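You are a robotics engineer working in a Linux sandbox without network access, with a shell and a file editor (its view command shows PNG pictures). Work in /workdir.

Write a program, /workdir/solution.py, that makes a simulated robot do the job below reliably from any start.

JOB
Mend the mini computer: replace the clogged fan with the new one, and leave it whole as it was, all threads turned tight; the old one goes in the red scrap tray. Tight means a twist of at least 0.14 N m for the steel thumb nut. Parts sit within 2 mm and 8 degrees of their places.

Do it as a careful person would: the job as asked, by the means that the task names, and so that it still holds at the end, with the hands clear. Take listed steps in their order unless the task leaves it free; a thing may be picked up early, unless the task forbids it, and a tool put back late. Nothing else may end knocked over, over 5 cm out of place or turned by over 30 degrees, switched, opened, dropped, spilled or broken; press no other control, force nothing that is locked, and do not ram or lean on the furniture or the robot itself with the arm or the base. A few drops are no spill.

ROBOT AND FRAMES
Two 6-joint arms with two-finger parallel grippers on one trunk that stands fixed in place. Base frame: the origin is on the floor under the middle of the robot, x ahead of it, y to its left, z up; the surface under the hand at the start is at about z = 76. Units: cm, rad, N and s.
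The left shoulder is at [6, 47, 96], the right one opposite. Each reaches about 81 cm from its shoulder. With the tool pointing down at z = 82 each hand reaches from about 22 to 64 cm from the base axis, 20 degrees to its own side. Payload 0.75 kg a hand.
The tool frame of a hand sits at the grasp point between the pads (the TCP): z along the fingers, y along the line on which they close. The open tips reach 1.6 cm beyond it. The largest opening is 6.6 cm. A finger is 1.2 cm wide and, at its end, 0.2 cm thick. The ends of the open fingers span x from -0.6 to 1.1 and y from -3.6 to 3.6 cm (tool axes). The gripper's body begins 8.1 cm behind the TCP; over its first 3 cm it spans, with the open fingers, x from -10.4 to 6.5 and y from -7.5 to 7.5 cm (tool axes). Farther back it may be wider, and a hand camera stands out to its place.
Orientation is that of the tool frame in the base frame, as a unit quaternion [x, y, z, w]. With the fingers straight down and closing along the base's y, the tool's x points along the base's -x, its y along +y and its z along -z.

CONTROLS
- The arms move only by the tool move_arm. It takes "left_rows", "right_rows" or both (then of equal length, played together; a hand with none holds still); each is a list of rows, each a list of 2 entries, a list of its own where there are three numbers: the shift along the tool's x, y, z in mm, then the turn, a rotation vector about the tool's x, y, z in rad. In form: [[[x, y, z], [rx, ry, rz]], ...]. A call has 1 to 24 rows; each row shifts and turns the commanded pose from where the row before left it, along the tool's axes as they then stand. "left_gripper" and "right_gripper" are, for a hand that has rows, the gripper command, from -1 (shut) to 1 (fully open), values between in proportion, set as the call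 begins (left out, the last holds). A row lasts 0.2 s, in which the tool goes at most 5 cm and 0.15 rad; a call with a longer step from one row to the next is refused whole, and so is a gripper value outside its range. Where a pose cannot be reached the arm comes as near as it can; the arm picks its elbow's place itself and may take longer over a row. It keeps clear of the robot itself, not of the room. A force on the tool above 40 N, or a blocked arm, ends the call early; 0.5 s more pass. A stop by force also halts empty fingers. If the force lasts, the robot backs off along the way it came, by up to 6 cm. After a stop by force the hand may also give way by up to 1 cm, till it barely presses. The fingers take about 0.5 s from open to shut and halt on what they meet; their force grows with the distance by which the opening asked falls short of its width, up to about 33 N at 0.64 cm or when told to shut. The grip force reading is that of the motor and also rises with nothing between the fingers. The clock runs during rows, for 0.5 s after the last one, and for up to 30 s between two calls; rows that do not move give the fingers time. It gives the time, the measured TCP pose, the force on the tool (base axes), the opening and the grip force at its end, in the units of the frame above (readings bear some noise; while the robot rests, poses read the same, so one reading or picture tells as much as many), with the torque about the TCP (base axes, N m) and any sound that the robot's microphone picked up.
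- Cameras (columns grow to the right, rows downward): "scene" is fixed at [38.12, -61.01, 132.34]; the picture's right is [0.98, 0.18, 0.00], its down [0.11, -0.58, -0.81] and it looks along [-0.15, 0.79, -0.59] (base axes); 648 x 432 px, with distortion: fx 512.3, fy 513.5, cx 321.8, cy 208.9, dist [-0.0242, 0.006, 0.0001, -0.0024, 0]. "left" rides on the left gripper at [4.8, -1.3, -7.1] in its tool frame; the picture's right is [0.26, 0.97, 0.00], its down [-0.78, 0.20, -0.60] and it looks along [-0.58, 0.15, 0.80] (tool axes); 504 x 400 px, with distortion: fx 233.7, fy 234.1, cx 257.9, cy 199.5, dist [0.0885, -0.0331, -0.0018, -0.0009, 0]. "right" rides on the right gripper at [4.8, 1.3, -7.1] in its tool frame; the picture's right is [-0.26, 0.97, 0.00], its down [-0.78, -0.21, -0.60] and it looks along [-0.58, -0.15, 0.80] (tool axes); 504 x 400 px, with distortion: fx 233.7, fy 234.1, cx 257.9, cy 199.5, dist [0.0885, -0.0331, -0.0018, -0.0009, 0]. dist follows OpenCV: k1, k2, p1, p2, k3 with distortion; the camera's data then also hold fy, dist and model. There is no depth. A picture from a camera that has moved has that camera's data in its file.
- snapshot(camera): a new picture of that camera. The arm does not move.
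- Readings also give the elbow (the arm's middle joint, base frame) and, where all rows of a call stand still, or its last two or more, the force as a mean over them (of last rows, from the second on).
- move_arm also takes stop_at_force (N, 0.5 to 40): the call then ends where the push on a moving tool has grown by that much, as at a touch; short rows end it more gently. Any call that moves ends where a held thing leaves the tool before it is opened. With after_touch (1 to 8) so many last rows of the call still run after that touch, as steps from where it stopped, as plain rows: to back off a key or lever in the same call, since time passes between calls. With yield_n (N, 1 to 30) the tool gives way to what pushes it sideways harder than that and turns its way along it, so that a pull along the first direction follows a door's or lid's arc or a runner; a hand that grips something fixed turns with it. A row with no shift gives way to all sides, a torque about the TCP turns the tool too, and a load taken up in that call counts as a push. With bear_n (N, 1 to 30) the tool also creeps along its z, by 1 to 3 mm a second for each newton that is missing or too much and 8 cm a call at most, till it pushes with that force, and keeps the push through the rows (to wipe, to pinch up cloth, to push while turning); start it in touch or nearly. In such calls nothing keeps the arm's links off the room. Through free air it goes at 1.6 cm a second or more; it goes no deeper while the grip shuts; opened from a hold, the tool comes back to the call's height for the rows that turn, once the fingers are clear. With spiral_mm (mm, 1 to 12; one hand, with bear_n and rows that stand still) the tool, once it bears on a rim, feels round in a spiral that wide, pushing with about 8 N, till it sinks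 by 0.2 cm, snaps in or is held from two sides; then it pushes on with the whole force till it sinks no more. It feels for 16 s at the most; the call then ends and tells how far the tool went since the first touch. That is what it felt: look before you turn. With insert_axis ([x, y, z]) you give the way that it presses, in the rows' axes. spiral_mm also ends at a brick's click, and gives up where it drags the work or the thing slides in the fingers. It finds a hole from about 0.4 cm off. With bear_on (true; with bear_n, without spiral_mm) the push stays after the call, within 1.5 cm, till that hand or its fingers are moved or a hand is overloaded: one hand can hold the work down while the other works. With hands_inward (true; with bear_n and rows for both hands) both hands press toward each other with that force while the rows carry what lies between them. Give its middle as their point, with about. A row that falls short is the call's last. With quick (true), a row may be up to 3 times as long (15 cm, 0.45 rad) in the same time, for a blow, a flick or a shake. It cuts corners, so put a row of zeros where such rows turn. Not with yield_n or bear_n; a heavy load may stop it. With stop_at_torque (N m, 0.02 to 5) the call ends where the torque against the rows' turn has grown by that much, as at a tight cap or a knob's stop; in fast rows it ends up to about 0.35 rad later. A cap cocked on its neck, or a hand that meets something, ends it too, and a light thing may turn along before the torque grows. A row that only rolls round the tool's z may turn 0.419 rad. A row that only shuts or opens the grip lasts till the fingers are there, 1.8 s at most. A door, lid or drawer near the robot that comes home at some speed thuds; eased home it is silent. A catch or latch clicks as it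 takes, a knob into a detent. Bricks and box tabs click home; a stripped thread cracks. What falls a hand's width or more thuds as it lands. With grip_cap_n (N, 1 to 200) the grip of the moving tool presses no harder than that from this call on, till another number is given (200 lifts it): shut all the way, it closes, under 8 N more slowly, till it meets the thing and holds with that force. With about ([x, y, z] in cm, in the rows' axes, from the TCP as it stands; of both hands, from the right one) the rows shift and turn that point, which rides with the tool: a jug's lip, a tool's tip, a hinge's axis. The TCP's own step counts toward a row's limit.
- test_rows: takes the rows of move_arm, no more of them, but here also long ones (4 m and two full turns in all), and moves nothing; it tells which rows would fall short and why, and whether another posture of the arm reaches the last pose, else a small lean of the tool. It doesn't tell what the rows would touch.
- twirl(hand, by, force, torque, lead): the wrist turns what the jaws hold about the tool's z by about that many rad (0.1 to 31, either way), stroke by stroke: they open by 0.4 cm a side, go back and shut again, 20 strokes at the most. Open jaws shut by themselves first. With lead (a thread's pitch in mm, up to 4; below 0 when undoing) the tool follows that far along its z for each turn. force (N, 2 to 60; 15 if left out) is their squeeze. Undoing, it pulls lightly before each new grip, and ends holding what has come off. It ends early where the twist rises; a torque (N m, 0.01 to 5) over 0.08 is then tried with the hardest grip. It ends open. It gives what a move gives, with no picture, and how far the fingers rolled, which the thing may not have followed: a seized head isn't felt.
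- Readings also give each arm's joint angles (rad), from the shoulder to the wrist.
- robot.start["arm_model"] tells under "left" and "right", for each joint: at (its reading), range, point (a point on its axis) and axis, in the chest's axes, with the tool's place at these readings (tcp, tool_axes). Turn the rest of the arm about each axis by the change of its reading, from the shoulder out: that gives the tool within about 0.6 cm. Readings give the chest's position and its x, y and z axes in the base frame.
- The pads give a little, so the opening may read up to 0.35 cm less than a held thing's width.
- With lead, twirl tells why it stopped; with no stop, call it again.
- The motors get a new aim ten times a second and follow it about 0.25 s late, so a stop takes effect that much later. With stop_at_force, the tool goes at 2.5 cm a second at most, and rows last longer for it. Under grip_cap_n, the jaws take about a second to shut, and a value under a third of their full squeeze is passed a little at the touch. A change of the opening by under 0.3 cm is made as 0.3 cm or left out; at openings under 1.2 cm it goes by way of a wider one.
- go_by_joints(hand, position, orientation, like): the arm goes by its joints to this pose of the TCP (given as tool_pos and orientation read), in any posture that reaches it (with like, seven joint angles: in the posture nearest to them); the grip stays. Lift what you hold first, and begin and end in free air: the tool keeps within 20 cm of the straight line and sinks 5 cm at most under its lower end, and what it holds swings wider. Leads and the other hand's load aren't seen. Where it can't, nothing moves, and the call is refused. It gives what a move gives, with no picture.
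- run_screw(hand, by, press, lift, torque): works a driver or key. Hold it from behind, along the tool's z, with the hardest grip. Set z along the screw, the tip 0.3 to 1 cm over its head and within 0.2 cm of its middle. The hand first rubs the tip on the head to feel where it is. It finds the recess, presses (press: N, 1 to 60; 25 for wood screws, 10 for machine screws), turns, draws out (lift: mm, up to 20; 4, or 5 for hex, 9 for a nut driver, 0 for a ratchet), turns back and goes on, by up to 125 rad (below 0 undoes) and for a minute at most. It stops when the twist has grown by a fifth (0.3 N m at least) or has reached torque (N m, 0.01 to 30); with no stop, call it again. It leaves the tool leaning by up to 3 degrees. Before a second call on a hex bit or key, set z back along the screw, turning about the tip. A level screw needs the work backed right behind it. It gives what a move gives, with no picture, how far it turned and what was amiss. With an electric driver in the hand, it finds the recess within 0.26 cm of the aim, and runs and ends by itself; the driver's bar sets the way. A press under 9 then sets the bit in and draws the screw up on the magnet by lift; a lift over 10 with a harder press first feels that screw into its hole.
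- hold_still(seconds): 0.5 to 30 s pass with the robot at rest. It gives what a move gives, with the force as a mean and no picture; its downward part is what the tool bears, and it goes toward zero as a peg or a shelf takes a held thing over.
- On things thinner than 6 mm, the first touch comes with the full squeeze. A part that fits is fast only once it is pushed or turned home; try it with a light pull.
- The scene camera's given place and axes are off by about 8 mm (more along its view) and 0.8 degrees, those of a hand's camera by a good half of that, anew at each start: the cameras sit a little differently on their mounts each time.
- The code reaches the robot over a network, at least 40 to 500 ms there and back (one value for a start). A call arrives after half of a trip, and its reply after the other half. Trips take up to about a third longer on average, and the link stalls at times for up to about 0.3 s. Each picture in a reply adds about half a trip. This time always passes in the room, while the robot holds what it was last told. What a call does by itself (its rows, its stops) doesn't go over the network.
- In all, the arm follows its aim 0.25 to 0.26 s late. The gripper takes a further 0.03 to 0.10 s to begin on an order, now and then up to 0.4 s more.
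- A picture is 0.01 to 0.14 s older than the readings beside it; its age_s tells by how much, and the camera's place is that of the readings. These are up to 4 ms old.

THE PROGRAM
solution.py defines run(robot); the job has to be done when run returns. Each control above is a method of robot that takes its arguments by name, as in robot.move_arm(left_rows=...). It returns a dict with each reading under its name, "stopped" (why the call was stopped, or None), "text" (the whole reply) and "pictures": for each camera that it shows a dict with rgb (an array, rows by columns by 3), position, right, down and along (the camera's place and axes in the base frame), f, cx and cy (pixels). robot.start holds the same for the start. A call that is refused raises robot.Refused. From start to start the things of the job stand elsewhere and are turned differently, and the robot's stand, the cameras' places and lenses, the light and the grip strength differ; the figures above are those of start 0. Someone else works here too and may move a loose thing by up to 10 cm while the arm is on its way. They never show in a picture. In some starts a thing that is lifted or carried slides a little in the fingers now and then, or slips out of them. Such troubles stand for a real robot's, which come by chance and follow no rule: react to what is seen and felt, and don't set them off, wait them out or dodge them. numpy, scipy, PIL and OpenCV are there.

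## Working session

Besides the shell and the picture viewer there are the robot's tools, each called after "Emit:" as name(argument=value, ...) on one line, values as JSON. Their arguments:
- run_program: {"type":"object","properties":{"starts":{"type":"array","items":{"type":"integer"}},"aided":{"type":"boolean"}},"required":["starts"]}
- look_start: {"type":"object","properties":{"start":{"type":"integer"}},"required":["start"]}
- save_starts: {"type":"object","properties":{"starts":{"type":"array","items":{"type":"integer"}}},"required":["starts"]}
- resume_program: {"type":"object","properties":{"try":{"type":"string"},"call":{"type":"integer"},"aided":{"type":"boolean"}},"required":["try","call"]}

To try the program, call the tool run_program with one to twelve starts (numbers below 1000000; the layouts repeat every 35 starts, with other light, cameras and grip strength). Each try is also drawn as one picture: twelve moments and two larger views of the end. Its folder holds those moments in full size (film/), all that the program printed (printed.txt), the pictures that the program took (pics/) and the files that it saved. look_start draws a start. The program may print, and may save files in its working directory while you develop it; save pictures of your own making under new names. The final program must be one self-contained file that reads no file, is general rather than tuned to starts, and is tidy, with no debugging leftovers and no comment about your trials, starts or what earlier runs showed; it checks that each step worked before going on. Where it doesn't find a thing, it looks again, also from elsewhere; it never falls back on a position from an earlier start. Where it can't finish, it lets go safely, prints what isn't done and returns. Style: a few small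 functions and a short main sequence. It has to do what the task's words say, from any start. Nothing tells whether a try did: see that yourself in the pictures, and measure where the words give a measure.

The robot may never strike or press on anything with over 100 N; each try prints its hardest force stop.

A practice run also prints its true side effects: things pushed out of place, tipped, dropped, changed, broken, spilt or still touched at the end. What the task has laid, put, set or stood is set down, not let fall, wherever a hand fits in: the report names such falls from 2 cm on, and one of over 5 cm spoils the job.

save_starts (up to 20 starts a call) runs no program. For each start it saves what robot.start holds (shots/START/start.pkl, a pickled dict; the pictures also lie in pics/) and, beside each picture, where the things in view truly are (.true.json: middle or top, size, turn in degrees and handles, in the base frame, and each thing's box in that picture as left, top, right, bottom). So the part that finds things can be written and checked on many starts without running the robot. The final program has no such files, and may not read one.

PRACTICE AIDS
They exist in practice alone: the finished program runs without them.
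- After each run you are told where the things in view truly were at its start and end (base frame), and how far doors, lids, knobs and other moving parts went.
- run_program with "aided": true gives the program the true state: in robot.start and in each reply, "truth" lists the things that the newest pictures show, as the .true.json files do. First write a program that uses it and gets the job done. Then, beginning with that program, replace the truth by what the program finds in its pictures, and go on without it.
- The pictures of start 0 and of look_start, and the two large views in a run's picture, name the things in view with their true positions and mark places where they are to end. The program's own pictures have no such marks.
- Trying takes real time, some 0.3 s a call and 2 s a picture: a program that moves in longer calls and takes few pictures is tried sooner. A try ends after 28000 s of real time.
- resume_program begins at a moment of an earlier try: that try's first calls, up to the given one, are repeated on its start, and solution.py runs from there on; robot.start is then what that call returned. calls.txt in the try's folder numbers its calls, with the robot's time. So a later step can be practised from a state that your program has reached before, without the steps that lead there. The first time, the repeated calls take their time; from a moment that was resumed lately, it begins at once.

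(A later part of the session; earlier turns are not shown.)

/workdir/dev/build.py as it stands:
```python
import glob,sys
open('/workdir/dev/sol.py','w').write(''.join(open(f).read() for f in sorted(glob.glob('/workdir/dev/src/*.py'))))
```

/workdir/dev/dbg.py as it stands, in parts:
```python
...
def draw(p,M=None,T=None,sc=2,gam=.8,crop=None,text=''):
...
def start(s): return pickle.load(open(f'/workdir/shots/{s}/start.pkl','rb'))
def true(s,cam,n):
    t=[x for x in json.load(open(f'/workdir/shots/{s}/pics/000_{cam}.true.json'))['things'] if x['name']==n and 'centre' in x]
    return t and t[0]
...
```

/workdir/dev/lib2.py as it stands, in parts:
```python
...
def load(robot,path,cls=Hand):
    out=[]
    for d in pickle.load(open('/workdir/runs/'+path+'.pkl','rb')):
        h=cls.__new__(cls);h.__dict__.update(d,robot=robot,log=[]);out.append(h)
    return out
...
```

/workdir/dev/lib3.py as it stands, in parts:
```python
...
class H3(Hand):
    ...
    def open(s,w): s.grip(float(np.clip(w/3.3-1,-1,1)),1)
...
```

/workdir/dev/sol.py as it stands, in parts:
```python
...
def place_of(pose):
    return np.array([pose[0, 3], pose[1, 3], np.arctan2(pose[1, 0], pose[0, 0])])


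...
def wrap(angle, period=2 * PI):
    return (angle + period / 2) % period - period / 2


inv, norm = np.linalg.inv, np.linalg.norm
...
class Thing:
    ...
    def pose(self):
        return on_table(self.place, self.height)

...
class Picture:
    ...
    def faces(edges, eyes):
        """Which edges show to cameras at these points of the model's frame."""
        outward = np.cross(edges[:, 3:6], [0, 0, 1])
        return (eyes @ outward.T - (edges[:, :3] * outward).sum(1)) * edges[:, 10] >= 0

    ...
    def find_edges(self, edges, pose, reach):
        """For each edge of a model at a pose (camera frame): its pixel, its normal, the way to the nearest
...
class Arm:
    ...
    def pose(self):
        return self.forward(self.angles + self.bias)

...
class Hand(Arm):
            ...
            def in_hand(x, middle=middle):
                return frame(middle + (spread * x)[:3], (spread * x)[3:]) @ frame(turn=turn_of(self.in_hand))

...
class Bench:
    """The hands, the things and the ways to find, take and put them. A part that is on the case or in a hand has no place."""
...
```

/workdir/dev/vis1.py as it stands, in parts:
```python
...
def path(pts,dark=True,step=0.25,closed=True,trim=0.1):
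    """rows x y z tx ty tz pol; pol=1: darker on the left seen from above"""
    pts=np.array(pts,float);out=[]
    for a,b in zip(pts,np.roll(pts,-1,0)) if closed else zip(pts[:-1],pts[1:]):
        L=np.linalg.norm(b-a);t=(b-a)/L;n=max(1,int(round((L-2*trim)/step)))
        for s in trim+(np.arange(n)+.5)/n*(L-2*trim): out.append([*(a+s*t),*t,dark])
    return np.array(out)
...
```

```bash
cd /workdir/dev; cat src/h_job.py; cat dbg.py
```

```text
# ---------------------------------------------------------------- the job

THREAD_TURN, THREAD_DEPTH = 39, .5
STROKE = 2.8
TIGHT = .14


def look_round(bench):
    """Find the things and the free parts of the top, and get to know both hands."""
    picture = bench.scene()
    bench.top.survey(picture, 200)
    for thing in (bench.tray, bench.case, bench.new_fan):
        if not bench.spot(thing, picture):
            raise Trouble(f"the {thing.name} is not to be seen")
    for hand in sorted(bench.hands, key=lambda hand: hand is bench.nearest_hand(bench.case)):
        thing = bench.case if hand is bench.nearest_hand(bench.case) else min(
            (bench.case, bench.tray), key=lambda thing: norm(thing.place[:2] - hand.shoulder))
        for _ in bench.overlook(bench.use(hand), thing.place, 11):
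            if not hand.calibrated:
                hand.calibrate()
            hand.grip(6.6)
            if hand.calibrated and hand.look(thing, 12, bench.others(thing)):
                bench.top.survey(hand.view(), 30)
        if not hand.calibrated:
            raise Trouble(f"the {hand.side} camera does not see its fingers")
    bench.home = bench.case.place


def slide_case(bench, places, costs):
    case = bench.case
    hand, hold = bench.choose(case, lambda hand, hold: bench.best_place(hand, case, hold, places, costs)[0])
    if hand is None:
        raise Trouble("the case is out of reach")
    place = bench.best_place(hand, case, hold, places, costs)[1]
    bench.take(hand, case, hold)
    bench.set_down(hand, place)


def bring_case_near(bench):
    """Choose the working hand, and move the case if that hand does not reach both nuts from straight above."""
    case, options = bench.case, []
    shifts = np.array(list(itertools.product(range(-16, 17), range(-16, 17), np.arange(-6, 7) * .15)))
    places, moves = case.place + shifts, norm(shifts * [1, 1, 8], axis=1)
    studs = [places[:, :2] + end * STUD * np.c_[np.cos(places[:, 2]), np.sin(places[:, 2])] for end in (1, -1)]
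    roomy, parking = bench.room(case, places) > -.7, bench.free_places(bench.lid)
    for hand in bench.hands:
        reach = norm(studs - hand.shoulder, axis=2).max(0)
        help_reach = norm(studs - bench.other_hand(hand).shoulder, axis=2).min(0)
        fit = np.where(moves == 0, (reach < 58.2) & (help_reach < 75), (reach < 56) & (help_reach < 72) & roomy)
        cramped = (norm(parking[:, :2] - hand.shoulder, axis=1) < 55).sum() < 400
        options.append((np.where(fit, moves + 50 * cramped, np.inf), hand))
    costs, bench.worker = min(options, key=lambda option: option[0].min())
    if not np.isfinite(costs[moves == 0][0]):
        slide_case(bench, places[np.isfinite(costs)], costs[np.isfinite(costs)])


def over_stud(bench, end, height, along=.15):
    """The tool's pose, in the case's frame, round a nut that is this high above the lid, with the lid in the camera's view."""
    hand = bench.worker
    for turn in (.4, 0, .8, -.4, 1.2):
        pose = frame([end * STUD, 0, LID_TOP + height]) @ grasp(.35, (end < 0) * PI + hand.sign * turn, along=along)
        if hand.solve(bench.case.pose @ pose, roll=2.7) is not None:
            return pose
    raise Trouble("a nut is out of reach")


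def regrip(bench, pose, angle):
    """Let go of the nut, centre the hand on it anew and take it again with the wrist at an angle."""
    hand = bench.worker
    hand.press(0)
    hand.grip(3.3)
    hand.roll(hand.roll_for(bench.case.pose @ pose))
    bench.align(hand, bench.case, pose, .17)
    if angle is not None:
        hand.roll_to(angle)
    hand.grip(0)
    if not 1.7 < hand.opening < 2.3:
        raise Trouble("the fingers missed the nut")


def take_off_nut(bench, nut, end):
    hand, case = bench.use(bench.worker), bench.case
    if nut.place is not None:
        return
    hand.grip(3.6)
    bench.approach(hand, case, over_stud(bench, end, 0), 1.7)
    bench.align(hand, case, over_stud(bench, end, 0), .17)
    for stroke in range(12):
        regrip(bench, over_stud(bench, end, THREAD_DEPTH * min(1, stroke / 7)), -STROKE)
        hand.press(6)
        hand.roll(2 * STROKE)
        if stroke >= 7:
            regrip(bench, over_stud(bench, end, THREAD_DEPTH), None)
            if lift_from_case(bench, nut, frame([end * STUD, 0, LID_TOP + THREAD_DEPTH]), 1.2):
                return bench.put_aside(hand)
    raise Trouble("a nut does not come off")


def lift_from_case(bench, part, seat, rise):
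    """Lift the gripped part off the case; if the case comes along, set it down again."""
    hand, low = bench.worker, bench.worker.pose
    bench.close_on(hand, part, bench.case.pose @ seat)
    hand.settle(raised(low, rise), .3, .3)
    if hand.left_behind(bench.case, hand.pose[2, 3] - low[2, 3]):
        return True
    hand.go(low, .3, touching=True)
    hand.load = None
    return False


def take_off_lid(bench):
    hand, case, lid = bench.use(bench.worker), bench.case, bench.lid
    if lid.place is not None:
        return
    pose = min((raised(hold, RIM) for hold in lid.grasps), key=lambda pose: bench.effort(hand, case.pose @ pose, case))
    hand.grip(6.6)
    bench.approach(hand, case, pose, 1.3)
    bench.align(hand, case, pose, .17)
    bench.close_on(hand, lid, raised(case.pose, RIM))
    case.edges = OPEN_CASE
    hand.settle(raised(hand.pose, 3.5), .3, .4)
    bench.put_aside(hand)


def plan_pull(bench):
    """Poses in the case's frame for the hand that pulls the fan and for the one that holds the rim down, well apart."""
    case, worker, helper, options = bench.case, bench.worker, bench.other_hand(bench.worker), []
    pulls = [pull for yaw in (PI / 2, -PI / 2) for pull in [grasp(SEAT + .35, yaw)] if worker.solve(case.pose @ pull) is not None]
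    for pull, end, heading, tilt, roll in itertools.product(pulls, (1, -1), np.arange(-5, 6) * .3, (.6, .75, .9), np.arange(-3, 4) * .5):
        push = frame([5.7 * end, 0, RIM], [0, 0, heading + PI * (end > 0)]) @ frame(turn=[0, PI - tilt, 0]) @ frame([0, 0, -1.6], [0, 0, roll])
        middles, radii = helper.spheres(push, 0)
        apart = min((norm(middles[:, None] - others, axis=2) - radii[:, None] - sizes).min(axis=1)[4:].min()
                    for others, sizes in (worker.spheres(raised(pull, rise), 5) for rise in (0, 3, 6)))
        options.append((min(apart, 4) + .5 * min((middles[4:, 2] - radii[4:]).min(), 4) - .3 * abs(roll), pull, push))
    for _, pull, push in sorted(options, key=lambda option: -option[0]):
        if helper.reaches(case.pose @ push, raised(case.pose @ push, 5)) and bench.clearance(helper, case.pose @ push, 0, case) > .2:
            return pull, push
    raise Trouble("the hands cannot both get at the case")


def pull_old_fan(bench):
    """The fan is a push fit, so one hand holds the case down while the other pulls."""
    case, worker, helper = bench.case, bench.worker, bench.other_hand(bench.worker)
    if bench.old_fan.place is not None:
        return
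    pull, push = plan_pull(bench)
    bench.use(helper).grip(0)
    bench.approach(helper, case, push, 2.2)
    helper.go(raised(case.pose @ push, -.2), .4, touching=True)
    helper.relax()
    helper.press(8)
    worker.grip(5)
    bench.approach(worker, case, pull, 3)
    bench.align(worker, case, raised(pull, 1.2), .15)
    bench.align(worker, case, pull, .2)
    free = lift_from_case(bench, bench.old_fan, frame([0, 0, SEAT]), 1.5)
    helper.relax()
    helper.go(raised(helper.pose, 1.2), .4)
    helper.go(helper.pose @ frame([0, 0, -9]))
    bench.rest(helper)
    if not free:
        raise Trouble("the old fan does not come out")
    case.edges = np.vstack([OPEN_CASE, CHIP])


def scrap_old_fan(bench):
    fan, tray = bench.old_fan, bench.tray

    def into_tray(hand, hold):
        places = tray.place + np.outer(np.arange(24), [0, 0, PI / 12])
        return bench.best_place(hand, fan, hold, places, np.zeros(24), .4)

    for _ in range(5):
        if fan.place is not None and tray.distance(fan.pose[:3, 3]) == 0:
            return
        hand = next((hand for hand in bench.hands if hand.load), None)
        if hand is None:
            hand, hold = bench.choose(fan, lambda hand, hold: into_tray(hand, hold)[0])
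            if hand:
                bench.take(hand, fan, hold)
        place = hand and into_tray(hand, inv(hand.in_hand))[1]
        if place is None:
            bench.pass_on(fan, bench.nearest_hand(tray))
            continue
        pose = frame([0, 0, .4], [0, 0, place[2] - tray.place[2]])
        bench.approach(hand, tray, pose @ inv(hand.in_hand), 3)
        bench.set_down(hand, place_of(tray.pose @ pose), .4)
    raise Trouble("the old fan does not get to the tray")


def take_upright(bench, thing, fits=lambda hold: True):
    """Take a thing from straight above with the working hand, passing it nearer first if need be."""
    for _ in range(4):
        hand, hold = bench.choose(thing, lambda hand, hold: 0 if hand is bench.worker and hold[2, 2] < -.999 and fits(hold) else np.inf)
        if hand:
            return bench.take(hand, thing, hold)
        bench.pass_on(thing, bench.worker)
    raise Trouble(f"the {thing.name} does not get within reach")


def fit_new_fan(bench):
    hand, case, fan = bench.worker, bench.case, bench.new_fan
    take_upright(bench, fan)
    seats = [frame([0, 0, SEAT], [0, 0, quarter * PI / 2]) for quarter in range(4)]
    seat = min((seat for seat in seats if abs((seat @ inv(hand.in_hand))[0, 1]) > .7),
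               key=lambda seat: abs(hand.roll_for(case.pose @ seat @ inv(hand.in_hand)) + hand.spin * hand.angles[5]))
    bench.approach(hand, case, seat @ inv(hand.in_hand), 3.3)
    for _ in range(3):
        hand.check_load()
        bench.align(hand, case, raised(seat, 1.4) @ inv(hand.in_hand), .15)
        bench.align(hand, case, raised(seat, .7) @ inv(hand.in_hand), .1)
        hand.go(case.pose @ seat @ inv(hand.in_hand), .25, touching=True)
        hand.heard = ""
        for force in (12, 17, 20, 23, 26, 26):
            hand.press(force)
            if "snap" in hand.heard:
                case.edges = OPEN_CASE
                return bench.release(hand, 4.5)
        hand.press(0)
    raise Trouble("the new fan does not snap in")


def search_pattern(spacing):
    """Offsets in rings round a point."""
    return [np.zeros(2)] + [ring * spacing * np.array([np.cos(a), np.sin(a)]) for ring in (1, 2) for a in np.arange(6 * ring) * PI * 5 / (3 * ring)]


def put_on_lid(bench):
    """The held lid hides the case, so the case is seen from beside it; then the lid tries for the studs, a little apart each time."""
    hand, case, lid = bench.worker, bench.case, bench.lid
    seat = frame([0, 0, RIM])
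    take_upright(bench, lid, lambda hold: hand.solve(case.pose @ seat @ hold, roll=2.9) is not None)
    hand.check_load()
    beside = seat @ inv(hand.in_hand) @ frame([0, -6 * hand.sign, 0])
    bench.travel(hand, case.pose @ raised(beside, 4))
    bench.find(hand, case)
    bench.align(hand, case, raised(beside, 3.3), .4)
    hand.check_load()
    bench.travel(hand, case.pose @ raised(seat, 3.3) @ inv(hand.in_hand))
    for offset in search_pattern(.14):
        hand.settle(case.pose @ frame([*offset, STUD_TOP + .4]) @ inv(hand.in_hand), .07, .4)
        for depth in (.35, .7, 1.1):
            hand.go(case.pose @ frame([*offset, STUD_TOP - depth]) @ inv(hand.in_hand), .25, touching=True)
            ends = apply(hand.check_load(), [[STUD, 0, 0], [-STUD, 0, 0]])[:, 2] - TABLE
            if ends.max() > STUD_TOP - depth + .35:
                break
        else:
            hand.go(raised(hand.pose, RIM - .2 - ends.mean()), .3, touching=True)
            case.edges = SHUT_CASE
            bench.release(hand, 4)
            return
        hand.relax()
        hand.go(raised(hand.pose, STUD_TOP + .4 - ends.min()), .3)
    raise Trouble("the lid does not go over the studs")


def put_on_nut(bench, nut, end):
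    hand, case = bench.worker, bench.case
    take_upright(bench, nut)
    hand.check_load()

    def holding(offset, height):
        pose = frame([*offset, 0]) @ over_stud(bench, end, height - LID_TOP, 0)
        return pose @ frame([0, 0, 1.95] - hand.in_hand[:3, 3])

    bench.approach(hand, case, holding((0, 0), STUD_TOP), 1.5)
    for offset in search_pattern(.15):
        hand.check_load()
        bench.align(hand, case, holding(offset, STUD_TOP + .35), .08)
        hand.go(case.pose @ holding(offset, STUD_TOP - .55), .25, touching=True)
        hand.look(case)
        if hand.check_load()[2, 3] < TABLE + STUD_TOP - .3:
            hand.load = None
            hand.relax()
            return
        hand.relax()
        hand.go(raised(hand.pose, .5), .3)
    raise Trouble("a nut does not go on its stud")


def tighten_nut(bench, end):
    """Run the nut down in quick strokes, then turn it in small steps, bearing on the case, till the twist is enough."""
    hand = bench.worker
    for stroke in range(6):
        regrip(bench, over_stud(bench, end, THREAD_DEPTH * (1 - stroke / 7)), STROKE)
        hand.press(8)
        if hand.roll(-2 * STROKE, stop_at_torque=.12):
            break
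    for _ in range(5):
        regrip(bench, over_stud(bench, end, 0, .2), STROKE)
        hand.press(13)
        twists = []
        while hand.spin * hand.wanted[5] > -STROKE:
            hand.roll(-.12 if twists and twists[-1] > .05 else -.25)
            twists.append(-hand.twist - .08)
            if twists[-1] > 1.5 * TIGHT or (max(twists) > .09 and max(twists[-3:]) < max(twists[:-3], default=0) + .01):
                break
        if max(twists) > 1.2 * TIGHT:
            hand.press(0)
            hand.grip(3.6)
            hand.settle(raised(hand.pose, 4), .5, 1)
            return
    raise Trouble("a nut does not get tight")


def put_case_back(bench):
    if norm((bench.case.place - bench.home) * [1, 1, 8]) > 2.5:
        slide_case(bench, bench.home[None], np.zeros(1))


def recover(bench):
    """After trouble: set down what is still held, note what has slipped away, and lift the hands clear."""
    for hand in bench.hands:
        thing = hand.load
        if thing and abs(hand.opening - thing.size[1]) > .6:
            thing.place, thing.height, hand.load = place_of(hand.pose @ hand.in_hand), 0.0, None
        if hand.load:
            bench.put_aside(hand)
        else:
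            hand.relax()
            hand.grip(hand.opening + 1)
            hand.go(raised(hand.pose, max(0, TABLE + 8 - hand.pose[2, 3])), 1)


def attempt(bench, step, *arguments):
    for tries_left in (3, 2, 1, 0):
        try:
            return step(bench, *arguments)
        except (Trouble, bench.robot.Refused) as trouble:
            print(f"{step.__name__}: {trouble}")
            recover(bench)
            if not tries_left:
                raise


def run(robot):
    bench = Bench(robot)
    first, second = bench.nuts
    steps = [(look_round,), (bring_case_near,), (take_off_nut, first, 1), (take_off_nut, second, -1), (take_off_lid,),
             (pull_old_fan,), (scrap_old_fan,), (fit_new_fan,), (put_on_lid,),
             (put_on_nut, first, 1), (tighten_nut, 1), (put_on_nut, second, -1), (tighten_nut, -1), (put_case_back,)]
    for done, step in enumerate(steps):
        try:
            attempt(bench, *step)
        except (Trouble, robot.Refused):
            print("Not done:", ", ".join(step[0].__name__.replace("_", " ") for step in steps[done:]))
            break
    for hand in bench.hands:
        bench.rest(hand)
import sys,time,json,pickle,os;sys.path.insert(0,'/workdir/dev')
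from sol import *
np.set_printoptions(precision=2,suppress=True,linewidth=200)
def draw(p,M=None,T=None,sc=2,gam=.8,crop=None,text=''):
    im=cv2.resize((255*(p.shot['rgb'][...,::-1]/255)**gam).astype(np.uint8),None,fx=sc,fy=sc,interpolation=cv2.INTER_CUBIC)
    if M is not None:
        px,n,way,w,seen=p.find_edges(M,T,1.5)
        for u,a,b,c in zip(px,way,w,seen):
            if c: cv2.circle(im,tuple(np.round((u+.5)*sc-.5).astype(int).tolist()),1,(0,255,0) if b>.4 and abs(a)<.8 else (255,0,255),-1)
        if crop:
            c=np.round(p.project(T[:3,3])*sc).astype(int);k=int(crop*sc);im=cv2.copyMakeBorder(im,k,k,k,k,0);c=np.clip(c,0,np.array(im.shape[1::-1])-2*k);im=im[c[1]:c[1]+2*k,c[0]:c[0]+2*k].copy()
    cv2.putText(im,text,(4,16),0,.55,(0,255,255),2)
    return im
def sheet(ims,cols):
    ims=list(ims)
    while len(ims)%cols: ims.append(0*ims[0])
    cv2.imwrite('/workdir/dev/o.png',np.vstack([np.hstack(ims[i:i+cols]) for i in range(0,len(ims),cols)]))
def start(s): return pickle.load(open(f'/workdir/shots/{s}/start.pkl','rb'))
def true(s,cam,n):
    t=[x for x in json.load(open(f'/workdir/shots/{s}/pics/000_{cam}.true.json'))['things'] if x['name']==n and 'centre' in x]
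    return t and t[0]
SD=np.array([1,1,1.5,.06,.06,.1])
def fit6(p,M,T0,reach=5,SD=SD):
    f=lambda x:T0@frame((SD*x)[:3],(SD*x)[3:]);sc,x,_=p.fit(M,f,np.zeros(6),reach);return sc,f(x)
```

```bash
cd /workdir; ls runs | tail -5; ls runs/029_start0 | head -30; cat solution.py | head -40; python - <<'E'
import pickle,json
s=pickle.load(open('/workdir/shots/0/start.pkl','rb'));print(s.keys());print(s['pictures']['left'].keys())
print(json.dumps(json.load(open('/workdir/shots/0/pics/000_scene.true.json')))[:2500])
E
grep -rn "heard\|sound" dev/*.py | head; grep -h "heard" runs/*/printed.txt | head -5; head -c 1200 runs/029_start0/calls.txt
```

```text
025_start0
026_start0
027_start0
028_start0
029_start0
calls.txt
film
film.png
log.pkl
pics
printed.txt
solution.py
state.pkl
import sys
sys.path.insert(0,'/workdir/dev')
from lib3 import *
def run(robot):
    L,R=load(robot,'027_start0/state',H3);a=L
    def rel(tag=None):
        r=robot.snapshot(camera='left');c=truth(r,'mini computer case')[0];f=min(truth(r,'steel thumb nut'),key=lambda t:t['centre'][1])
        d=(inv(flat(*pose_of(c),76))@np.r_[f['centre'],1])[:3]-[4.8,0,3.95];y=(f['yaw']-c['yaw'])%360
        if tag: print(tag,d,'yaw',y,'tilt',f['tilt'],'case',c['centre'][:2],c['yaw'],'F',a.r['left_ft_force'][2],'tz',tz(a),'p',a.pose[:3,3],'q6 %.2f'%a.q[5],a.width)
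        return d,y,np.radians(c['yaw'])
    def servo(off,z):
        d,y,cy=rel();T=a.pose;T[:3,3]+=rot([0,0,cy])@(np.r_[off[:2],z]-d);a.go(T,step=.4)
    try:
        off=(0,0,0)
        servo(off,1.6);servo(off,1.3);a.shift(-.9,step=.2);rel('down')
        a.press(8);a.roll(-2.8-a.aim[5],stop_at_torque=.12);rel('s')
        for k in range(9):
            a.press(0);a.open(3.1);a.roll(2.8-a.aim[5]);a.grip(-1);a.press(8);rel(' regrip')
            a.roll(-5.6,rate=.41 if k<4 else .24,stop_at_torque=.1);rel('s%d'%k)
            if a.r['stopped']: break
        a.view('end')
        save(L,R)
    finally:
        pickle.dump([L.log,R.log],open('log.pkl','wb'))
dict_keys(['stopped', 'text', 't', 'left_tool_pos', 'left_orientation', 'left_ft_force', 'left_wrist_torque', 'left_grip_width', 'left_grip_force', 'left_joint angles', 'left_elbow', 'right_tool_pos', 'right_orientation', 'right_ft_force', 'right_wrist_torque', 'right_grip_width', 'right_grip_force', 'right_joint angles', 'right_elbow', 'chest position', 'chest axes', 'pictures', 'arm_model'])
dict_keys(['position', 'right', 'down', 'along', 'f', 'cx', 'cy', 'fy', 'dist', 'model', 'age_s', 'rgb'])
{"time_s": 0.0, "things": [{"name": "mini computer case", "centre": [44.2, 10.8, 78.1], "size": [12.2, 5.8, 4.2], "yaw": -102.0, "tilt": 0, "foot_top_z": [76.0, 80.3], "box": [407, 205, 456, 254]}, {"name": "vented lid", "centre": [44.2, 10.8, 78.9], "size": [12.2, 5.8, 0.8], "yaw": -102.0, "tilt": 0, "foot_top_z": [78.5, 79.3], "box": [408, 192, 457, 243]}, {"name": "new fan", "centre": [34.3, 5.3, 76.5], "size": [4.0, 4.0, 1.0], "yaw": 152.0, "tilt": 0, "foot_top_z": [76.0, 77.0], "box": [356, 229, 389, 254]}, {"name": "steel thumb nut", "centre": [45.2, 15.5, 80.0], "size": [2.1, 2.1, 1.3], "yaw": -102.0, "tilt": 0, "foot_top_z":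 [79.3, 80.6], "box": [433, 191, 447, 201]}, {"name": "steel thumb nut", "centre": [43.2, 6.2, 80.0], "size": [2.1, 2.1, 1.3], "yaw": -102.0, "tilt": 0, "foot_top_z": [79.3, 80.6], "box": [421, 221, 435, 233]}, {"name": "clogged fan", "centre": [44.2, 10.8, 77.9], "size": [4.0, 4.0, 1.0], "yaw": -102.0, "tilt": 0, "foot_top_z": [77.4, 78.4]}, {"name": "red scrap tray", "top": [39.0, -14.7, 76.4], "size": [7.6, 9.0], "yaw": -72.0}, {"name": "red scrap tray", "centre": [39.0, -14.7, 77.1], "size": [8.5, 10.0, 2.2], "yaw": -72.0, "tilt": 0, "foot_top_z": [76.0, 78.2], "box": [351, 303, 436, 369]}, {"name": "empty white reel", "centre": [53.5, -9.5, 77.2], "size": [5.0, 5.0, 2.4], "yaw": -70.0, "tilt": 0, "foot_top_z": [76.0, 78.4], "box": [477, 301, 517, 339]}, {"name": "kitchen scale tare button", "centre": [62.4, -2.5, 77.9], "handles": [[62.4, -2.5, 78.1]], "moves": "slides", "axis": [0.0, 0.0, -1.0], "now": -0.0, "shut_open": [0.0, 0.2], "box": [548, 284, 561, 293]}, {"name": "mug", "centre": [63.0, -17.0, 80.7], "size": [11.6, 7.8, 9.5], "yaw": -120.0, "tilt": 0, "foot_top_z": [76.0, 85.5], "handles": [[60.3, -21.7, 81.5]], "box": [550, 297, 640, 394]}, {"name": "top desk drawer", "centre": [48.5, -1.9, 61.8], "handles": [[27.0, -2.0, 66.0]], "moves": "slides", "axis": [-1.0, 0.0, 0.0], "now": 0.0, "shut_open": [0.0, 36.0], "box": [313, 279, 337, 436]}, {"name": "soldering iron", "centre": [66.1, 34.4, 79.9], "size": [17.3, 1.8, 1.8], "yaw": -90.0, "tilt": 7, "foot_top_z": [78.9, 80.9], "box": [537, 134, 556, 182]}, {"name": "kitchen scale", "centre": [71.0, 3.0, 76.9], "size": [17.0, 22.0, 1.8], "yaw": -90.0, "tilt": 0, "foot_top_z": [76.0, 77.8], "box": [526, 230, 655, 318]}]}
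dev/sol.py:288:        self.bias, self.heard = np.zeros(6), ""
dev/sol.py:295:        self.heard += str(reply.get("heard", ""))
dev/sol.py:987:        hand.heard = ""
dev/sol.py:990:            if "snap" in hand.heard:
   !! ['heard: pop']
   !! ['heard: pop']
   !! ['heard: pop']
   !! ['heard: snap']
1 0.2 s snapshot
2 4.0 s move_arm
3 7.9 s move_arm
4 8.4 s snapshot
5 11.4 s move_arm
6 11.8 s snapshot
7 13.9 s move_arm
8 14.4 s snapshot
9 17.9 s move_arm
10 18.3 s snapshot
11 20.0 s move_arm
12 22.4 s move_arm
13 22.8 s snapshot
14 25.0 s move_arm
15 25.5 s snapshot
16 27.4 s move_arm
17 27.9 s snapshot
18 30.0 s move_arm
19 32.3 s move_arm
20 33.6 s move_arm
21 35.0 s move_arm
22 39.0 s move_arm
23 40.2 s move_arm
24 41.4 s move_arm
25 45.3 s move_arm
26 46.6 s move_arm
27 48.1 s move_arm
28 52.0 s move_arm
29 53.1 s move_arm
30 54.5 s move_arm
31 58.4 s move_arm
32 59.9 s move_arm
33 61.2 s move_arm
34 65.2 s move_arm
35 66.5 s move_arm
36 67.8 s move_arm
37 71.8 s move_arm
38 73.1 s move_arm
39 74.4 s move_arm
40 78.5 s move_arm
41 79.7 s move_arm
42 81.0 s move_arm
43 85.0 s move_arm
44 86.3 s move_arm
45 87.7 s move_arm
46 91.6 s move_arm
47 92.8 s move_arm
48 94.2 s move_arm
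49 98.1 s move_arm
50 99.5 s move_arm
51 100.8 s move_arm
52 104.7 s move_arm
53 105.8 s move_arm
54 107.1 s move_arm
55 111.2 s move_arm
56 112.7 s move_arm
57 114.0 s move_arm
58 117.9 s move_arm
59 119.2 s move_arm
60 120.5 s move_arm
61 124.4 s move_arm
62 125.7 s move_arm
63 127.1 s move_arm
64 
```

```bash
cd /workdir/dev; cat > wrap.py <<'E'
"""Dev harness: logging, truth errors, checkpoints."""
import sys,pickle,os,time,functools,traceback
sys.path.insert(0,'/workdir/dev')
import sol
from sol import *
from dbg import draw
G=dict(n=0,t=0,truth=[],depth=0,looks=[],reply=None)
LOG=None
def log(*a):
    print('%4d %6.1f '%(G['n'],G['t'])+'  '*G['depth']+' '.join(str(np.round(x,2)) if isinstance(x,(np.ndarray,float)) else str(x) for x in a),file=LOG,flush=True)
class Proxy:
    def __init__(s,r): s.r=r;s.start=r.start;s.Refused=r.Refused
    def __getattr__(s,name):
        f=getattr(s.r,name)
        def g(**k):
            G['n']+=1
            try: r=f(**k)
            except s.Refused as e: log('REFUSED',name,e);raise
            G['t']=r.get('t',G['t']) or G['t']
            if 'truth' in r and name=='snapshot': G['truth']=r['truth']
            if name!='snapshot': G['reply']=r
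            h=[l for l in r['text'].split('\n') if 'heard' in l]
            if h or r['stopped']: log('!!',name,h,r['stopped'],[k for k in r if 'heard' in k or 'sound' in k])
            return r
        return g
NAMES={'case':'mini computer case','lid':'vented lid','nut':'steel thumb nut','old fan':'clogged fan','new fan':'new fan','tray':'red scrap tray'}
def tr(thing,pose):
    t=[x for x in G['truth'] if x['name']==NAMES[thing.name] and 'centre' in x]
    if not t: return None
    t=min(t,key=lambda x:norm(np.array(x['centre'][:2])-pose[:2,3]))
    return t
def err(thing,pose):
    t=tr(thing,pose)
    if not t: return ''
    d=pose[:3,3]-[*t['centre'][:2],t['foot_top_z'][0]]
    return 'err %s %.1f tilt %s'%(np.round(d,2),np.degrees(wrap(place_of(pose)[2]-np.radians(t['yaw']),thing.period or 1e-9)),t['tilt'])
last={}
def keep(cls,name):
    f=getattr(cls,name)
    def g(*a,**k):
        last[name]=r=f(*a,**k);return r
    setattr(cls,name,g)
def save_pic(p,M,T,text):
    os.makedirs('v',exist_ok=True)
    cv2.imwrite('v/%04d.jpg'%G['n'],draw(p,M,T,2,text='%d %s'%(G['n'],text)),[1,85])
    G['looks'].append((G['n'],text,{k:v for k,v in p.shot.items() if k!='rgb'},p.camera,T,G['truth']))
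def score_of(p,M,T):
    px,n,way,w,seen=p.find_edges(M,T,1.5)
    return w@np.exp(-.5*(way/.7)**2)/max(seen.sum(),.4*p.faces(M,inv(T)[:3,3]).sum()+1),seen.sum()
def nm(x):
    return x.side if isinstance(x,Hand) else x.name if isinstance(x,Thing) else x if isinstance(x,(int,float,str)) else np.round(x[:3,3],2) if isinstance(x,np.ndarray) and x.shape==(4,4) else np.round(x,2) if isinstance(x,np.ndarray) and x.size<4 else ''
def trace(owner,name,after=None):
    f=getattr(owner,name)
    @functools.wraps(f)
    def g(*a,**k):
        if not after: log(name,*[nm(x) for x in a])
        G['depth']+=1
        try: r=f(*a,**k)
        finally: G['depth']-=1
        if after: after(r,*a,**k)
        return r
    setattr(owner,name,g)
def after_look(r,hand,thing,*a,**k):
    p=last['view'];T=inv(hand.pose@hand.mount)@thing.pose;s,n=score_of(p,thing.edges,T)
    log('look',hand.side,thing.name,bool(r),'s %.2f n %d'%(s,n),thing.place,err(thing,thing.pose),'tool',(inv(thing.pose)@hand.pose)[:3,3])
    save_pic(p,thing.edges,T,'%s %.2f'%(thing.name,s))
def after_load(r,hand,*a,**k):
    p=last['view'];T=inv(hand.mount)@hand.in_hand;s,n=score_of(p,hand.load.edges,T)
    log('load',hand.side,hand.load.name,'s %.2f n %d'%(s,n),hand.in_hand[:3,3],'at',r[:3,3],'tilt %.1f'%np.degrees(np.arccos(min(1,r[2,2]))),err(hand.load,r))
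    save_pic(p,hand.load.edges,T,'held %s %.2f'%(hand.load.name,s))
def force(h): r=G['reply'];return r[h.side+'_ft_force'][2]
def install():
    keep(Hand,'view')
    trace(Hand,'look',after_look);trace(Hand,'check_load',after_load)
    trace(Hand,'calibrate',lambda r,h:log('calibrate',h.side,h.calibrated,h.mount[:3,3]))
    trace(Arm,'press',lambda r,h,f:log('press',h.side,f,'F',force(h),'z %.2f'%h.pose[2,3]))
    trace(Arm,'grip',lambda r,h,f:log('grip',h.side,f,h.opening))
    trace(Arm,'roll',lambda r,h,f,**k:log('roll',h.side,float(f),r,'tw %.3f'%h.twist,'F',force(h),'q6 %.2f'%h.angles[5],'z %.2f'%h.pose[2,3]))
    for owner,names in ((Bench,'rest find approach take set_down park pass_on release spot'),(sol,'regrip lift_from_case slide_case take_upright recover plan_pull')):
        for n in names.split():
            if hasattr(owner,n): trace(owner,n)
    extra=globals().get('EXTRA')
    f=sol.attempt
    def attempt(bench,step,*a):
        G['step']=G.get('step',-1)+1
        if G['step']<G.get('skip',0): return
        if G['step']>=G.get('until',99): raise SystemExit
        robot=bench.robot;bench.robot=None
        for h in bench.hands:h.robot=None
        os.makedirs('ck',exist_ok=True);pickle.dump((bench,G['n']),open('ck/%d.pkl'%G['step'],'wb'))
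        bench.robot=robot
        for h in bench.hands:h.robot=robot
        log('=== STEP',G['step'],step.__name__);G.setdefault('marks',[]).append('%d:%d'%(G['step'],G['n']))
        return f(bench,step,*a)
    sol.attempt=attempt
    sol.print=lambda *a:(print(G['n'],*a),log('PRINT',*a))
def main(robot,resume=None,until=99,fix=None):
    global LOG
    LOG=open('log.txt','w');install();robot=Proxy(robot);G['until']=until;t0=time.process_time()
    if resume:
        bench,G['n']=pickle.load(open('/workdir/runs/%s/ck/%d.pkl'%resume,'rb'));G['skip']=resume[1]
        bench.robot=robot
        for h in bench.hands:h.robot=robot
        if fix: fix(bench)
        sol.Bench.__new__=lambda cls,*a:bench;sol.Bench.__init__=lambda *a:None
    try: sol.run(robot)
    except SystemExit: pass
    except Exception: traceback.print_exc(limit=-4,file=sys.stdout);log(traceback.format_exc())
    finally:
        pickle.dump(G['looks'],open('looks.pkl','wb'))
        print('calls',G['n'],'t',G['t'],'cpu %.0f'%(time.process_time()-t0),' '.join(G.get('marks',[])))
E
cat > /workdir/solution.py <<'E'
import sys
sys.path.insert(0,'/workdir/dev')
import wrap
def run(robot):
    wrap.main(robot)
E
python build.py; python -c "import wrap"
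```

```text
(no output)
```

Emit:
run_program(starts=[0], aided=true)

```text
start 0: the program ran to its end; ended at 331 s after 168 calls; force stops 0; side effects: mc nut0 is still touched; picture: runs/030_start0/film.png
truly, at the start (base frame, cm): mini computer case middle [44.2, 10.8, 78.1], turned -102.0 degrees; vented lid middle [44.2, 10.8, 78.9], turned -102.0 degrees; new fan middle [34.3, 5.3, 76.5], turned 152.0 degrees; steel thumb nut middle [45.2, 15.5, 80.0], turned -102.0 degrees; steel thumb nut middle [43.2, 6.2, 80.0], turned -102.0 degrees; clogged fan middle [44.2, 10.8, 77.9], turned -102.0 degrees; red scrap tray top [39.0, -14.7, 76.4], turned -72.0 degrees; red scrap tray middle [39.0, -14.7, 77.1], turned -72.0 degrees; empty white reel middle [53.5, -9.5, 77.2], turned -70.0 degrees; kitchen scale tare button middle [62.4, -2.5, 77.9], slid to -0.0 (shut 0.0, open 0.2); mug middle [63.0, -17.0, 80.7], turned -120.0 degrees; top desk drawer middle [48.5, -1.9, 61.8], slid to 0.0 (shut 0.0, open 36.0); soldering iron middle [66.1, 34.4, 79.9], turned -90.0 degrees; kitchen scale middle [71.0, 3.0, 76.9], turned -90.0 degrees
truly, at the end (base frame, cm): mini computer case middle [45.6, 11.7, 78.1], turned -82.0 degrees; vented lid middle [45.6, 11.7, 78.9], turned -82.0 degrees; new fan middle [34.3, 5.3, 76.5], turned 152.0 degrees; steel thumb nut middle [24.9, 32.5, 95.0], turned -167.0 degrees; steel thumb nut middle [46.3, 6.9, 80.0], turned -82.0 degrees; red scrap tray top [39.0, -14.7, 76.4], turned -72.0 degrees; red scrap tray middle [39.0, -14.7, 77.1], turned -72.0 degrees; empty white reel middle [53.5, -9.5, 77.2], turned -70.0 degrees; green practice board middle [59.5, 46.5, 77.4], turned -90.0 degrees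; steel board holder middle [59.5, 46.5, 76.7], turned -90.0 degrees; soldering iron middle [66.1, 34.4, 79.9], turned -90.0 degrees; mug middle [63.0, -17.0, 80.7], turned -120.0 degrees
truly, parts that move: kitchen scale tare button slides from 0 (shut) to 2 (open) mm: -0 at the start, -0 to -0 on the way, -0 at the end; top desk drawer slides from 0 (shut) to 360 (open) mm: 0 at the start, 0 to 0 on the way, 0 at the end
149 take_off_nut: there is no room for the nut
165 Not done: take off nut, take off nut, take off lid, pull old fan, scrap old fan, fit new fan, put on lid, put on nut, tighten nut, put on nut, tighten nut, put case back
calls 168 t 331.3 cpu 15 0:0 1:38 2:38
```

```bash
cd /workdir/runs/030_start0; cut -c1-170 log.txt
```

```text
   0    0.0 === STEP 0 look_round
   0    0.0 rest  left
   1    3.0 rest  right
   3    6.9 spot  tray 
   3    6.9 spot  case 
   3    6.9 spot  new fan 
   3    6.9 rest  left
   5   17.0   grip right 6.6 6.61
   7   19.2   grip right 2.2 2.24
   8   19.2 calibrate right True [ 4.39  1.1  -6.46]
   9   21.3 grip right 6.6 6.61
  10   21.3 look right tray True s 0.87 n 73 [ 39.3  -14.99  -1.25] err [ 0.3  -0.29  0.  ] 0.2 tilt 0 tool [-0.25 -2.1  12.46]
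  13   29.3 grip right 6.6 6.61
  14   29.3 look right tray True s 0.77 n 66 [ 39.46 -14.93  -1.27] err [ 0.46 -0.23  0.  ] -1.0 tilt 0 tool [ 0.36  2.31 12.52]
  18   41.6 grip right 6.6 6.61
  19   41.6 look right tray True s 0.87 n 73 [ 39.26 -15.02  -1.29] err [ 0.26 -0.32  0.  ] -1.8 tilt 0 tool [-3.6   0.23 12.33]
  20   41.6 rest  right
  23   52.6   grip left 6.6 6.61
  25   54.7   grip left 2.2 2.2
  26   54.7 calibrate left True [ 5.07 -1.51 -7.67]
  27   57.1 grip left 6.6 6.61
  28   57.1 look left case True s 0.76 n 285 [44.02 11.52  1.26] err [-0.18  0.72  0.  ] -5.7 tilt 0 tool [ 1.52  3.41 12.76]
  31   65.1 grip left 6.6 6.61
  32   65.1 look left case True s 0.82 n 283 [44.45 11.41  1.29] err [0.25 0.61 0.  ] -4.0 tilt 0 tool [-1.88  0.89 12.27]
  36   77.3 grip left 6.6 6.61
  37   77.3 look left case True s 0.78 n 297 [44.36 11.37  1.31] err [0.16 0.57 0.  ] -3.2 tilt 0 tool [ 1.96 -1.18 12.34]
  38   77.3 === STEP 1 bring_case_near
  38   77.3 === STEP 2 take_off_nut
  38   77.3 rest  right
  39   80.6 grip left 3.6 3.6
  39   80.6 approach  left case [4.94 0.06 5.25] 1.7
  41   90.4   find  left case
  42   90.4     look left case True s 0.80 n 220 [44.11 11.3   1.3 ] err [-0.09  0.5   0.  ] -3.5 tilt 0 tool [ 5.19  0.12 10.04]
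  44   94.2   look left case True s 0.80 n 217 [44.15 11.22  1.3 ] err [-0.05  0.42  0.  ] -3.4 tilt 0 tool [4.82 0.15 7.2 ]
  46   97.2 look left case True s 0.79 n 207 [44.19 11.21  1.3 ] err [-0.01  0.41  0.  ] -3.5 tilt 0 tool [4.89 0.12 5.35]
  46   97.2 regrip  [4.94 0.06 5.25] -2.8
  47   99.4   press left 0 F -0.5 z 81.35
  48  101.0   grip left 3.3 3.29
  49  102.4   roll left 0.0 False tw 0.001 F -0.2 q6 2.37 z 81.31
  51  104.2   look left case True s 0.79 n 202 [44.25 11.19  1.3 ] err [0.05 0.39 0.  ] -3.6 tilt 0 tool [4.95 0.15 5.26]
  52  108.8   roll left -5.17 False tw 0.022 F -0.7 q6 -2.80 z 81.26
  53  110.1   grip left 0 1.93
  54  111.5 press left 6 F 1.9 z 81.34
  55  115.6 roll left 5.6 False tw 0.000 F 10.2 q6 2.80 z 81.34
  55  115.6 regrip  [4.94 0.06 5.32] -2.8
  56  117.1   press left 0 F -0.5 z 81.34
  57  118.2   grip left 3.3 3.33
  58  119.8   roll left -0.44 False tw -0.005 F -2.1 q6 2.37 z 81.42
  60  121.6   look left case True s 0.79 n 206 [44.57 11.36  1.36] err [-0.03  0.36  0.  ] -3.1 tilt 0 tool [4.7  0.02 5.38]
  62  124.2   look left case True s 0.78 n 201 [44.52 11.25  1.37] err [-0.08  0.25  0.  ] -2.8 tilt 0 tool [4.98 0.08 5.25]
  63  128.8   roll left -5.22 False tw -0.027 F -0.4 q6 -2.79 z 81.33
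  64  130.1   grip left 0 1.93
  65  131.6 press left 6 F 4.8 z 81.33
  66  135.5 roll left 5.6 False tw 0.065 F 5.9 q6 2.79 z 81.24
  66  135.5 regrip  [4.94 0.06 5.39] -2.8
  67  136.9   press left 0 F -0.1 z 81.24
  68  138.2   grip left 3.3 3.33
  69  139.6   roll left -0.37 False tw -0.021 F -0.1 q6 2.43 z 81.28
  71  141.3   look left case True s 0.77 n 211 [44.91 11.52  1.43] err [0.01 0.32 0.  ] -3.8 tilt 0 tool [4.55 0.09 5.38]
  73  143.9   look left case True s 0.78 n 209 [44.84 11.49  1.44] err [-0.06  0.29  0.  ] -3.7 tilt 0 tool [4.86 0.03 5.34]
  74  148.5   roll left -5.29 False tw -0.050 F 0.2 q6 -2.79 z 81.34
  75  149.9   grip left 0 1.89
  76  151.3 press left 6 F 4.4 z 81.34
  77  155.3 roll left 5.6 False tw 0.077 F 11.7 q6 2.80 z 81.34
  77  155.3 regrip  [4.94 0.06 5.46] -2.8
  78  156.6   press left 0 F 1.8 z 81.34
  79  158.0   grip left 3.3 3.29
  80  159.3   roll left -0.3 False tw -0.007 F -0.9 q6 2.50 z 81.34
  82  161.0   look left case True s 0.77 n 201 [45.33 11.66  1.53] err [0.03 0.26 0.  ] -3.5 tilt 0 tool [4.79 0.06 5.36]
  83  165.6   roll left -5.3 False tw 0.010 F -0.4 q6 -2.79 z 81.44
  84  166.9   grip left 0 1.93
  85  168.4 press left 6 F 5.6 z 81.51
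  86  172.4 roll left 5.6 False tw 0.067 F 6.2 q6 2.80 z 81.51
  86  172.4 regrip  [4.94 0.06 5.54] -2.8
  87  173.8   press left 0 F 0.3 z 81.51
  88  175.1   grip left 3.3 3.33
  89  176.6   roll left -0.22 False tw -0.054 F -0.6 q6 2.59 z 81.51
  91  178.3   look left case True s 0.75 n 209 [45.31 11.61  1.54] err [0.01 0.31 0.  ] -3.6 tilt 0 tool [ 4.91 -0.04  5.51]
  92  183.0   roll left -5.38 False tw -0.055 F -1.5 q6 -2.79 z 81.58
  93  184.4   grip left 0 1.93
  94  185.8 press left 6 F 6.1 z 81.58
  95  189.8 roll left 5.6 False tw 0.040 F 4.2 q6 2.80 z 81.58
  95  189.8 regrip  [4.94 0.06 5.61] -2.8
  96  191.1   press left 0 F 1.4 z 81.58
  97  192.6   grip left 3.3 3.33
  98  193.9   roll left -0.2 False tw -0.039 F -0.6 q6 2.61 z 81.54
 100  195.7   look left case True s 0.77 n 208 [45.56 11.73  1.58] err [0.06 0.23 0.  ] -3.7 tilt 0 tool [4.79 0.09 5.58]
 101  200.3   roll left -5.4 False tw -0.034 F 0.3 q6 -2.79 z 81.58
 102  201.7   grip left 0 1.93
 103  203.0 press left 6 F 2.3 z 81.54
 104  207.1 roll left 5.6 False tw 0.033 F 6.5 q6 2.80 z 81.57
 104  207.1 regrip  [4.94 0.06 5.68] -2.8
 105  208.4   press left 0 F 0.3 z 81.50
 106  209.7   grip left 3.3 3.29
 107  211.1   roll left -0.17 False tw 0.002 F -0.6 q6 2.64 z 81.57
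 109  212.8   look left case True s 0.76 n 205 [45.68 11.75  1.62] err [0.08 0.15 0.  ] -3.1 tilt 0 tool [4.83 0.02 5.62]
 110  217.6   roll left -5.43 False tw -0.043 F -1.1 q6 -2.79 z 81.62
 111  218.9   grip left 0 1.93
 112  220.3 press left 6 F 4.4 z 81.62
 113  224.3 roll left 5.6 False tw -0.010 F 4.7 q6 2.80 z 81.73
 113  224.3 regrip  [4.94 0.06 5.75] -2.8
 114  225.7   press left 0 F -0.1 z 81.73
 115  227.0   grip left 3.3 3.33
 116  228.4   roll left -0.12 False tw -0.071 F 0.0 q6 2.68 z 81.77
 118  230.2   look left case True s 0.75 n 207 [45.64 11.78  1.63] err [-0.06  0.18  0.  ] -3.4 tilt 0 tool [ 4.93 -0.02  5.61]
 119  235.0   roll left -5.48 False tw -0.064 F -0.1 q6 -2.79 z 81.65
 120  236.4   grip left 0 1.93
 121  237.7 press left 6 F 3.9 z 81.69
 122  241.7 roll left 5.6 False tw 0.014 F 5.8 q6 2.80 z 81.69
 122  241.7 regrip  [4.94 0.06 5.75] 
 123  243.1   press left 0 F -0.1 z 81.73
 124  244.4   grip left 3.3 3.33
 125  245.8   roll left -0.11 False tw -0.036 F -1.1 q6 2.70 z 81.69
 127  247.6   look left case True s 0.76 n 211 [45.71 11.83  1.64] err [0.01 0.23 0.  ] -3.2 tilt 0 tool [4.84 0.07 5.69]
 128  249.8   grip left 0 1.93
 128  249.8 lift_from_case  nut [4.8 0.  3.8] 1.2
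 129  250.9   grip left 0 1.93
 132  255.3 park  left 
 149  291.7 PRINT take_off_nut: there is no room for the nut
 149  291.7 recover 
 149  291.7   park  left 
 165  321.2 PRINT Not done: take off nut, take off nut, take off lid, pull old fan, scrap old fan, fit new fan, put on lid, put on nut, tighten nut, put on nut, tighten n
 165  321.2 rest  left
 168  331.3 rest  right
```

```bash
cd /workdir/dev; ls ../runs/030_start0/pics | tail -22 | tr '\n' ' '; cat > t6.py <<'E'
from dbg import *
import glob
b,n=pickle.load(open('../runs/030_start0/ck/2.pkl','rb'))
fs=sorted(glob.glob('../runs/030_start0/pics/*left.png'))[-6:-2]
ims=[cv2.imread(f) for f in fs]
m=cv2.cvtColor((b.top.bare*255).astype(np.uint8)[::-1,::-1],cv2.COLOR_GRAY2BGR)
m=cv2.resize(m,(1008,578),interpolation=cv2.INTER_NEAREST)
cv2.imwrite('o.png',np.vstack([m,np.hstack(ims[:2]),np.hstack(ims[2:])]))
E
python t6.py
```

```text
147_left.json 147_left.png 158_left.json 158_left.png 163_left.json 163_left.png 169_left.json 169_left.png 174_left.json 174_left.png 178_left.json 178_left.png 183_left.json 183_left.png 187_left.json 187_left.png 192_left.json 192_left.png 196_left.json 196_left.png 200_left.json 200_left.png 
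```

View /workdir/dev/o.png

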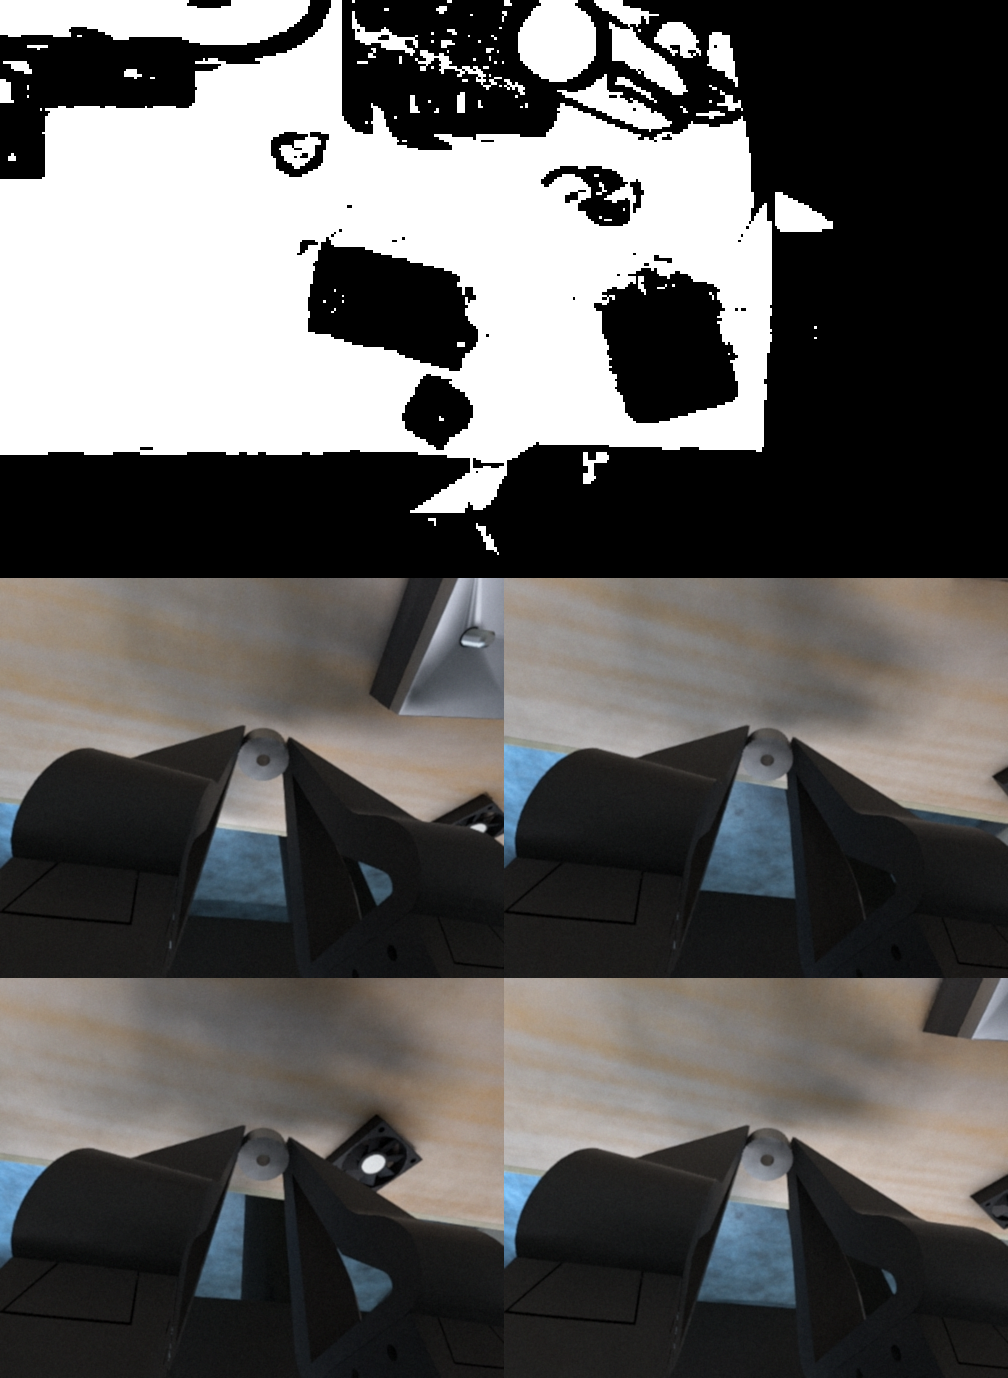

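```bash
cd /workdir/dev; cat > t7.py <<'E'
from dbg import *
import glob
b,n=pickle.load(open('../runs/030_start0/ck/2.pkl','rb'))
fs=sorted(glob.glob('../runs/030_start0/pics/*.png'));print([f[-13:] for f in fs[:22]])
def shot(f):
    j=json.load(open(f[:-4]+'.json'));j['rgb']=cv2.imread(f)[...,::-1];return j
print(json.load(open(fs[5][:-4]+'.json')))
E
python t7.py
```

```text
['/000_left.png', '000_right.png', '000_scene.png', '004_scene.png', '008_right.png', '010_right.png', '013_right.png', '014_right.png', '018_right.png', '019_right.png', '024_right.png', '026_right.png', '/032_left.png', '/034_left.png', '/036_left.png', '/037_left.png', '/042_left.png', '/043_left.png', '/048_left.png', '/049_left.png', '/055_left.png', '/058_left.png']
{'position': [32.84, -18.05, 95.38], 'right': [-0.4951, 0.8688, 0.0031], 'down': [0.699, 0.3962, 0.5954], 'along': [0.516, 0.297, -0.8034], 'f': 233.7, 'cx': 257.9, 'cy': 199.5, 'fy': 234.1, 'dist': [0.0885, -0.0331, -0.0018, -0.0009, 0], 'model': 'radial', 'age_s': 0.087}
```

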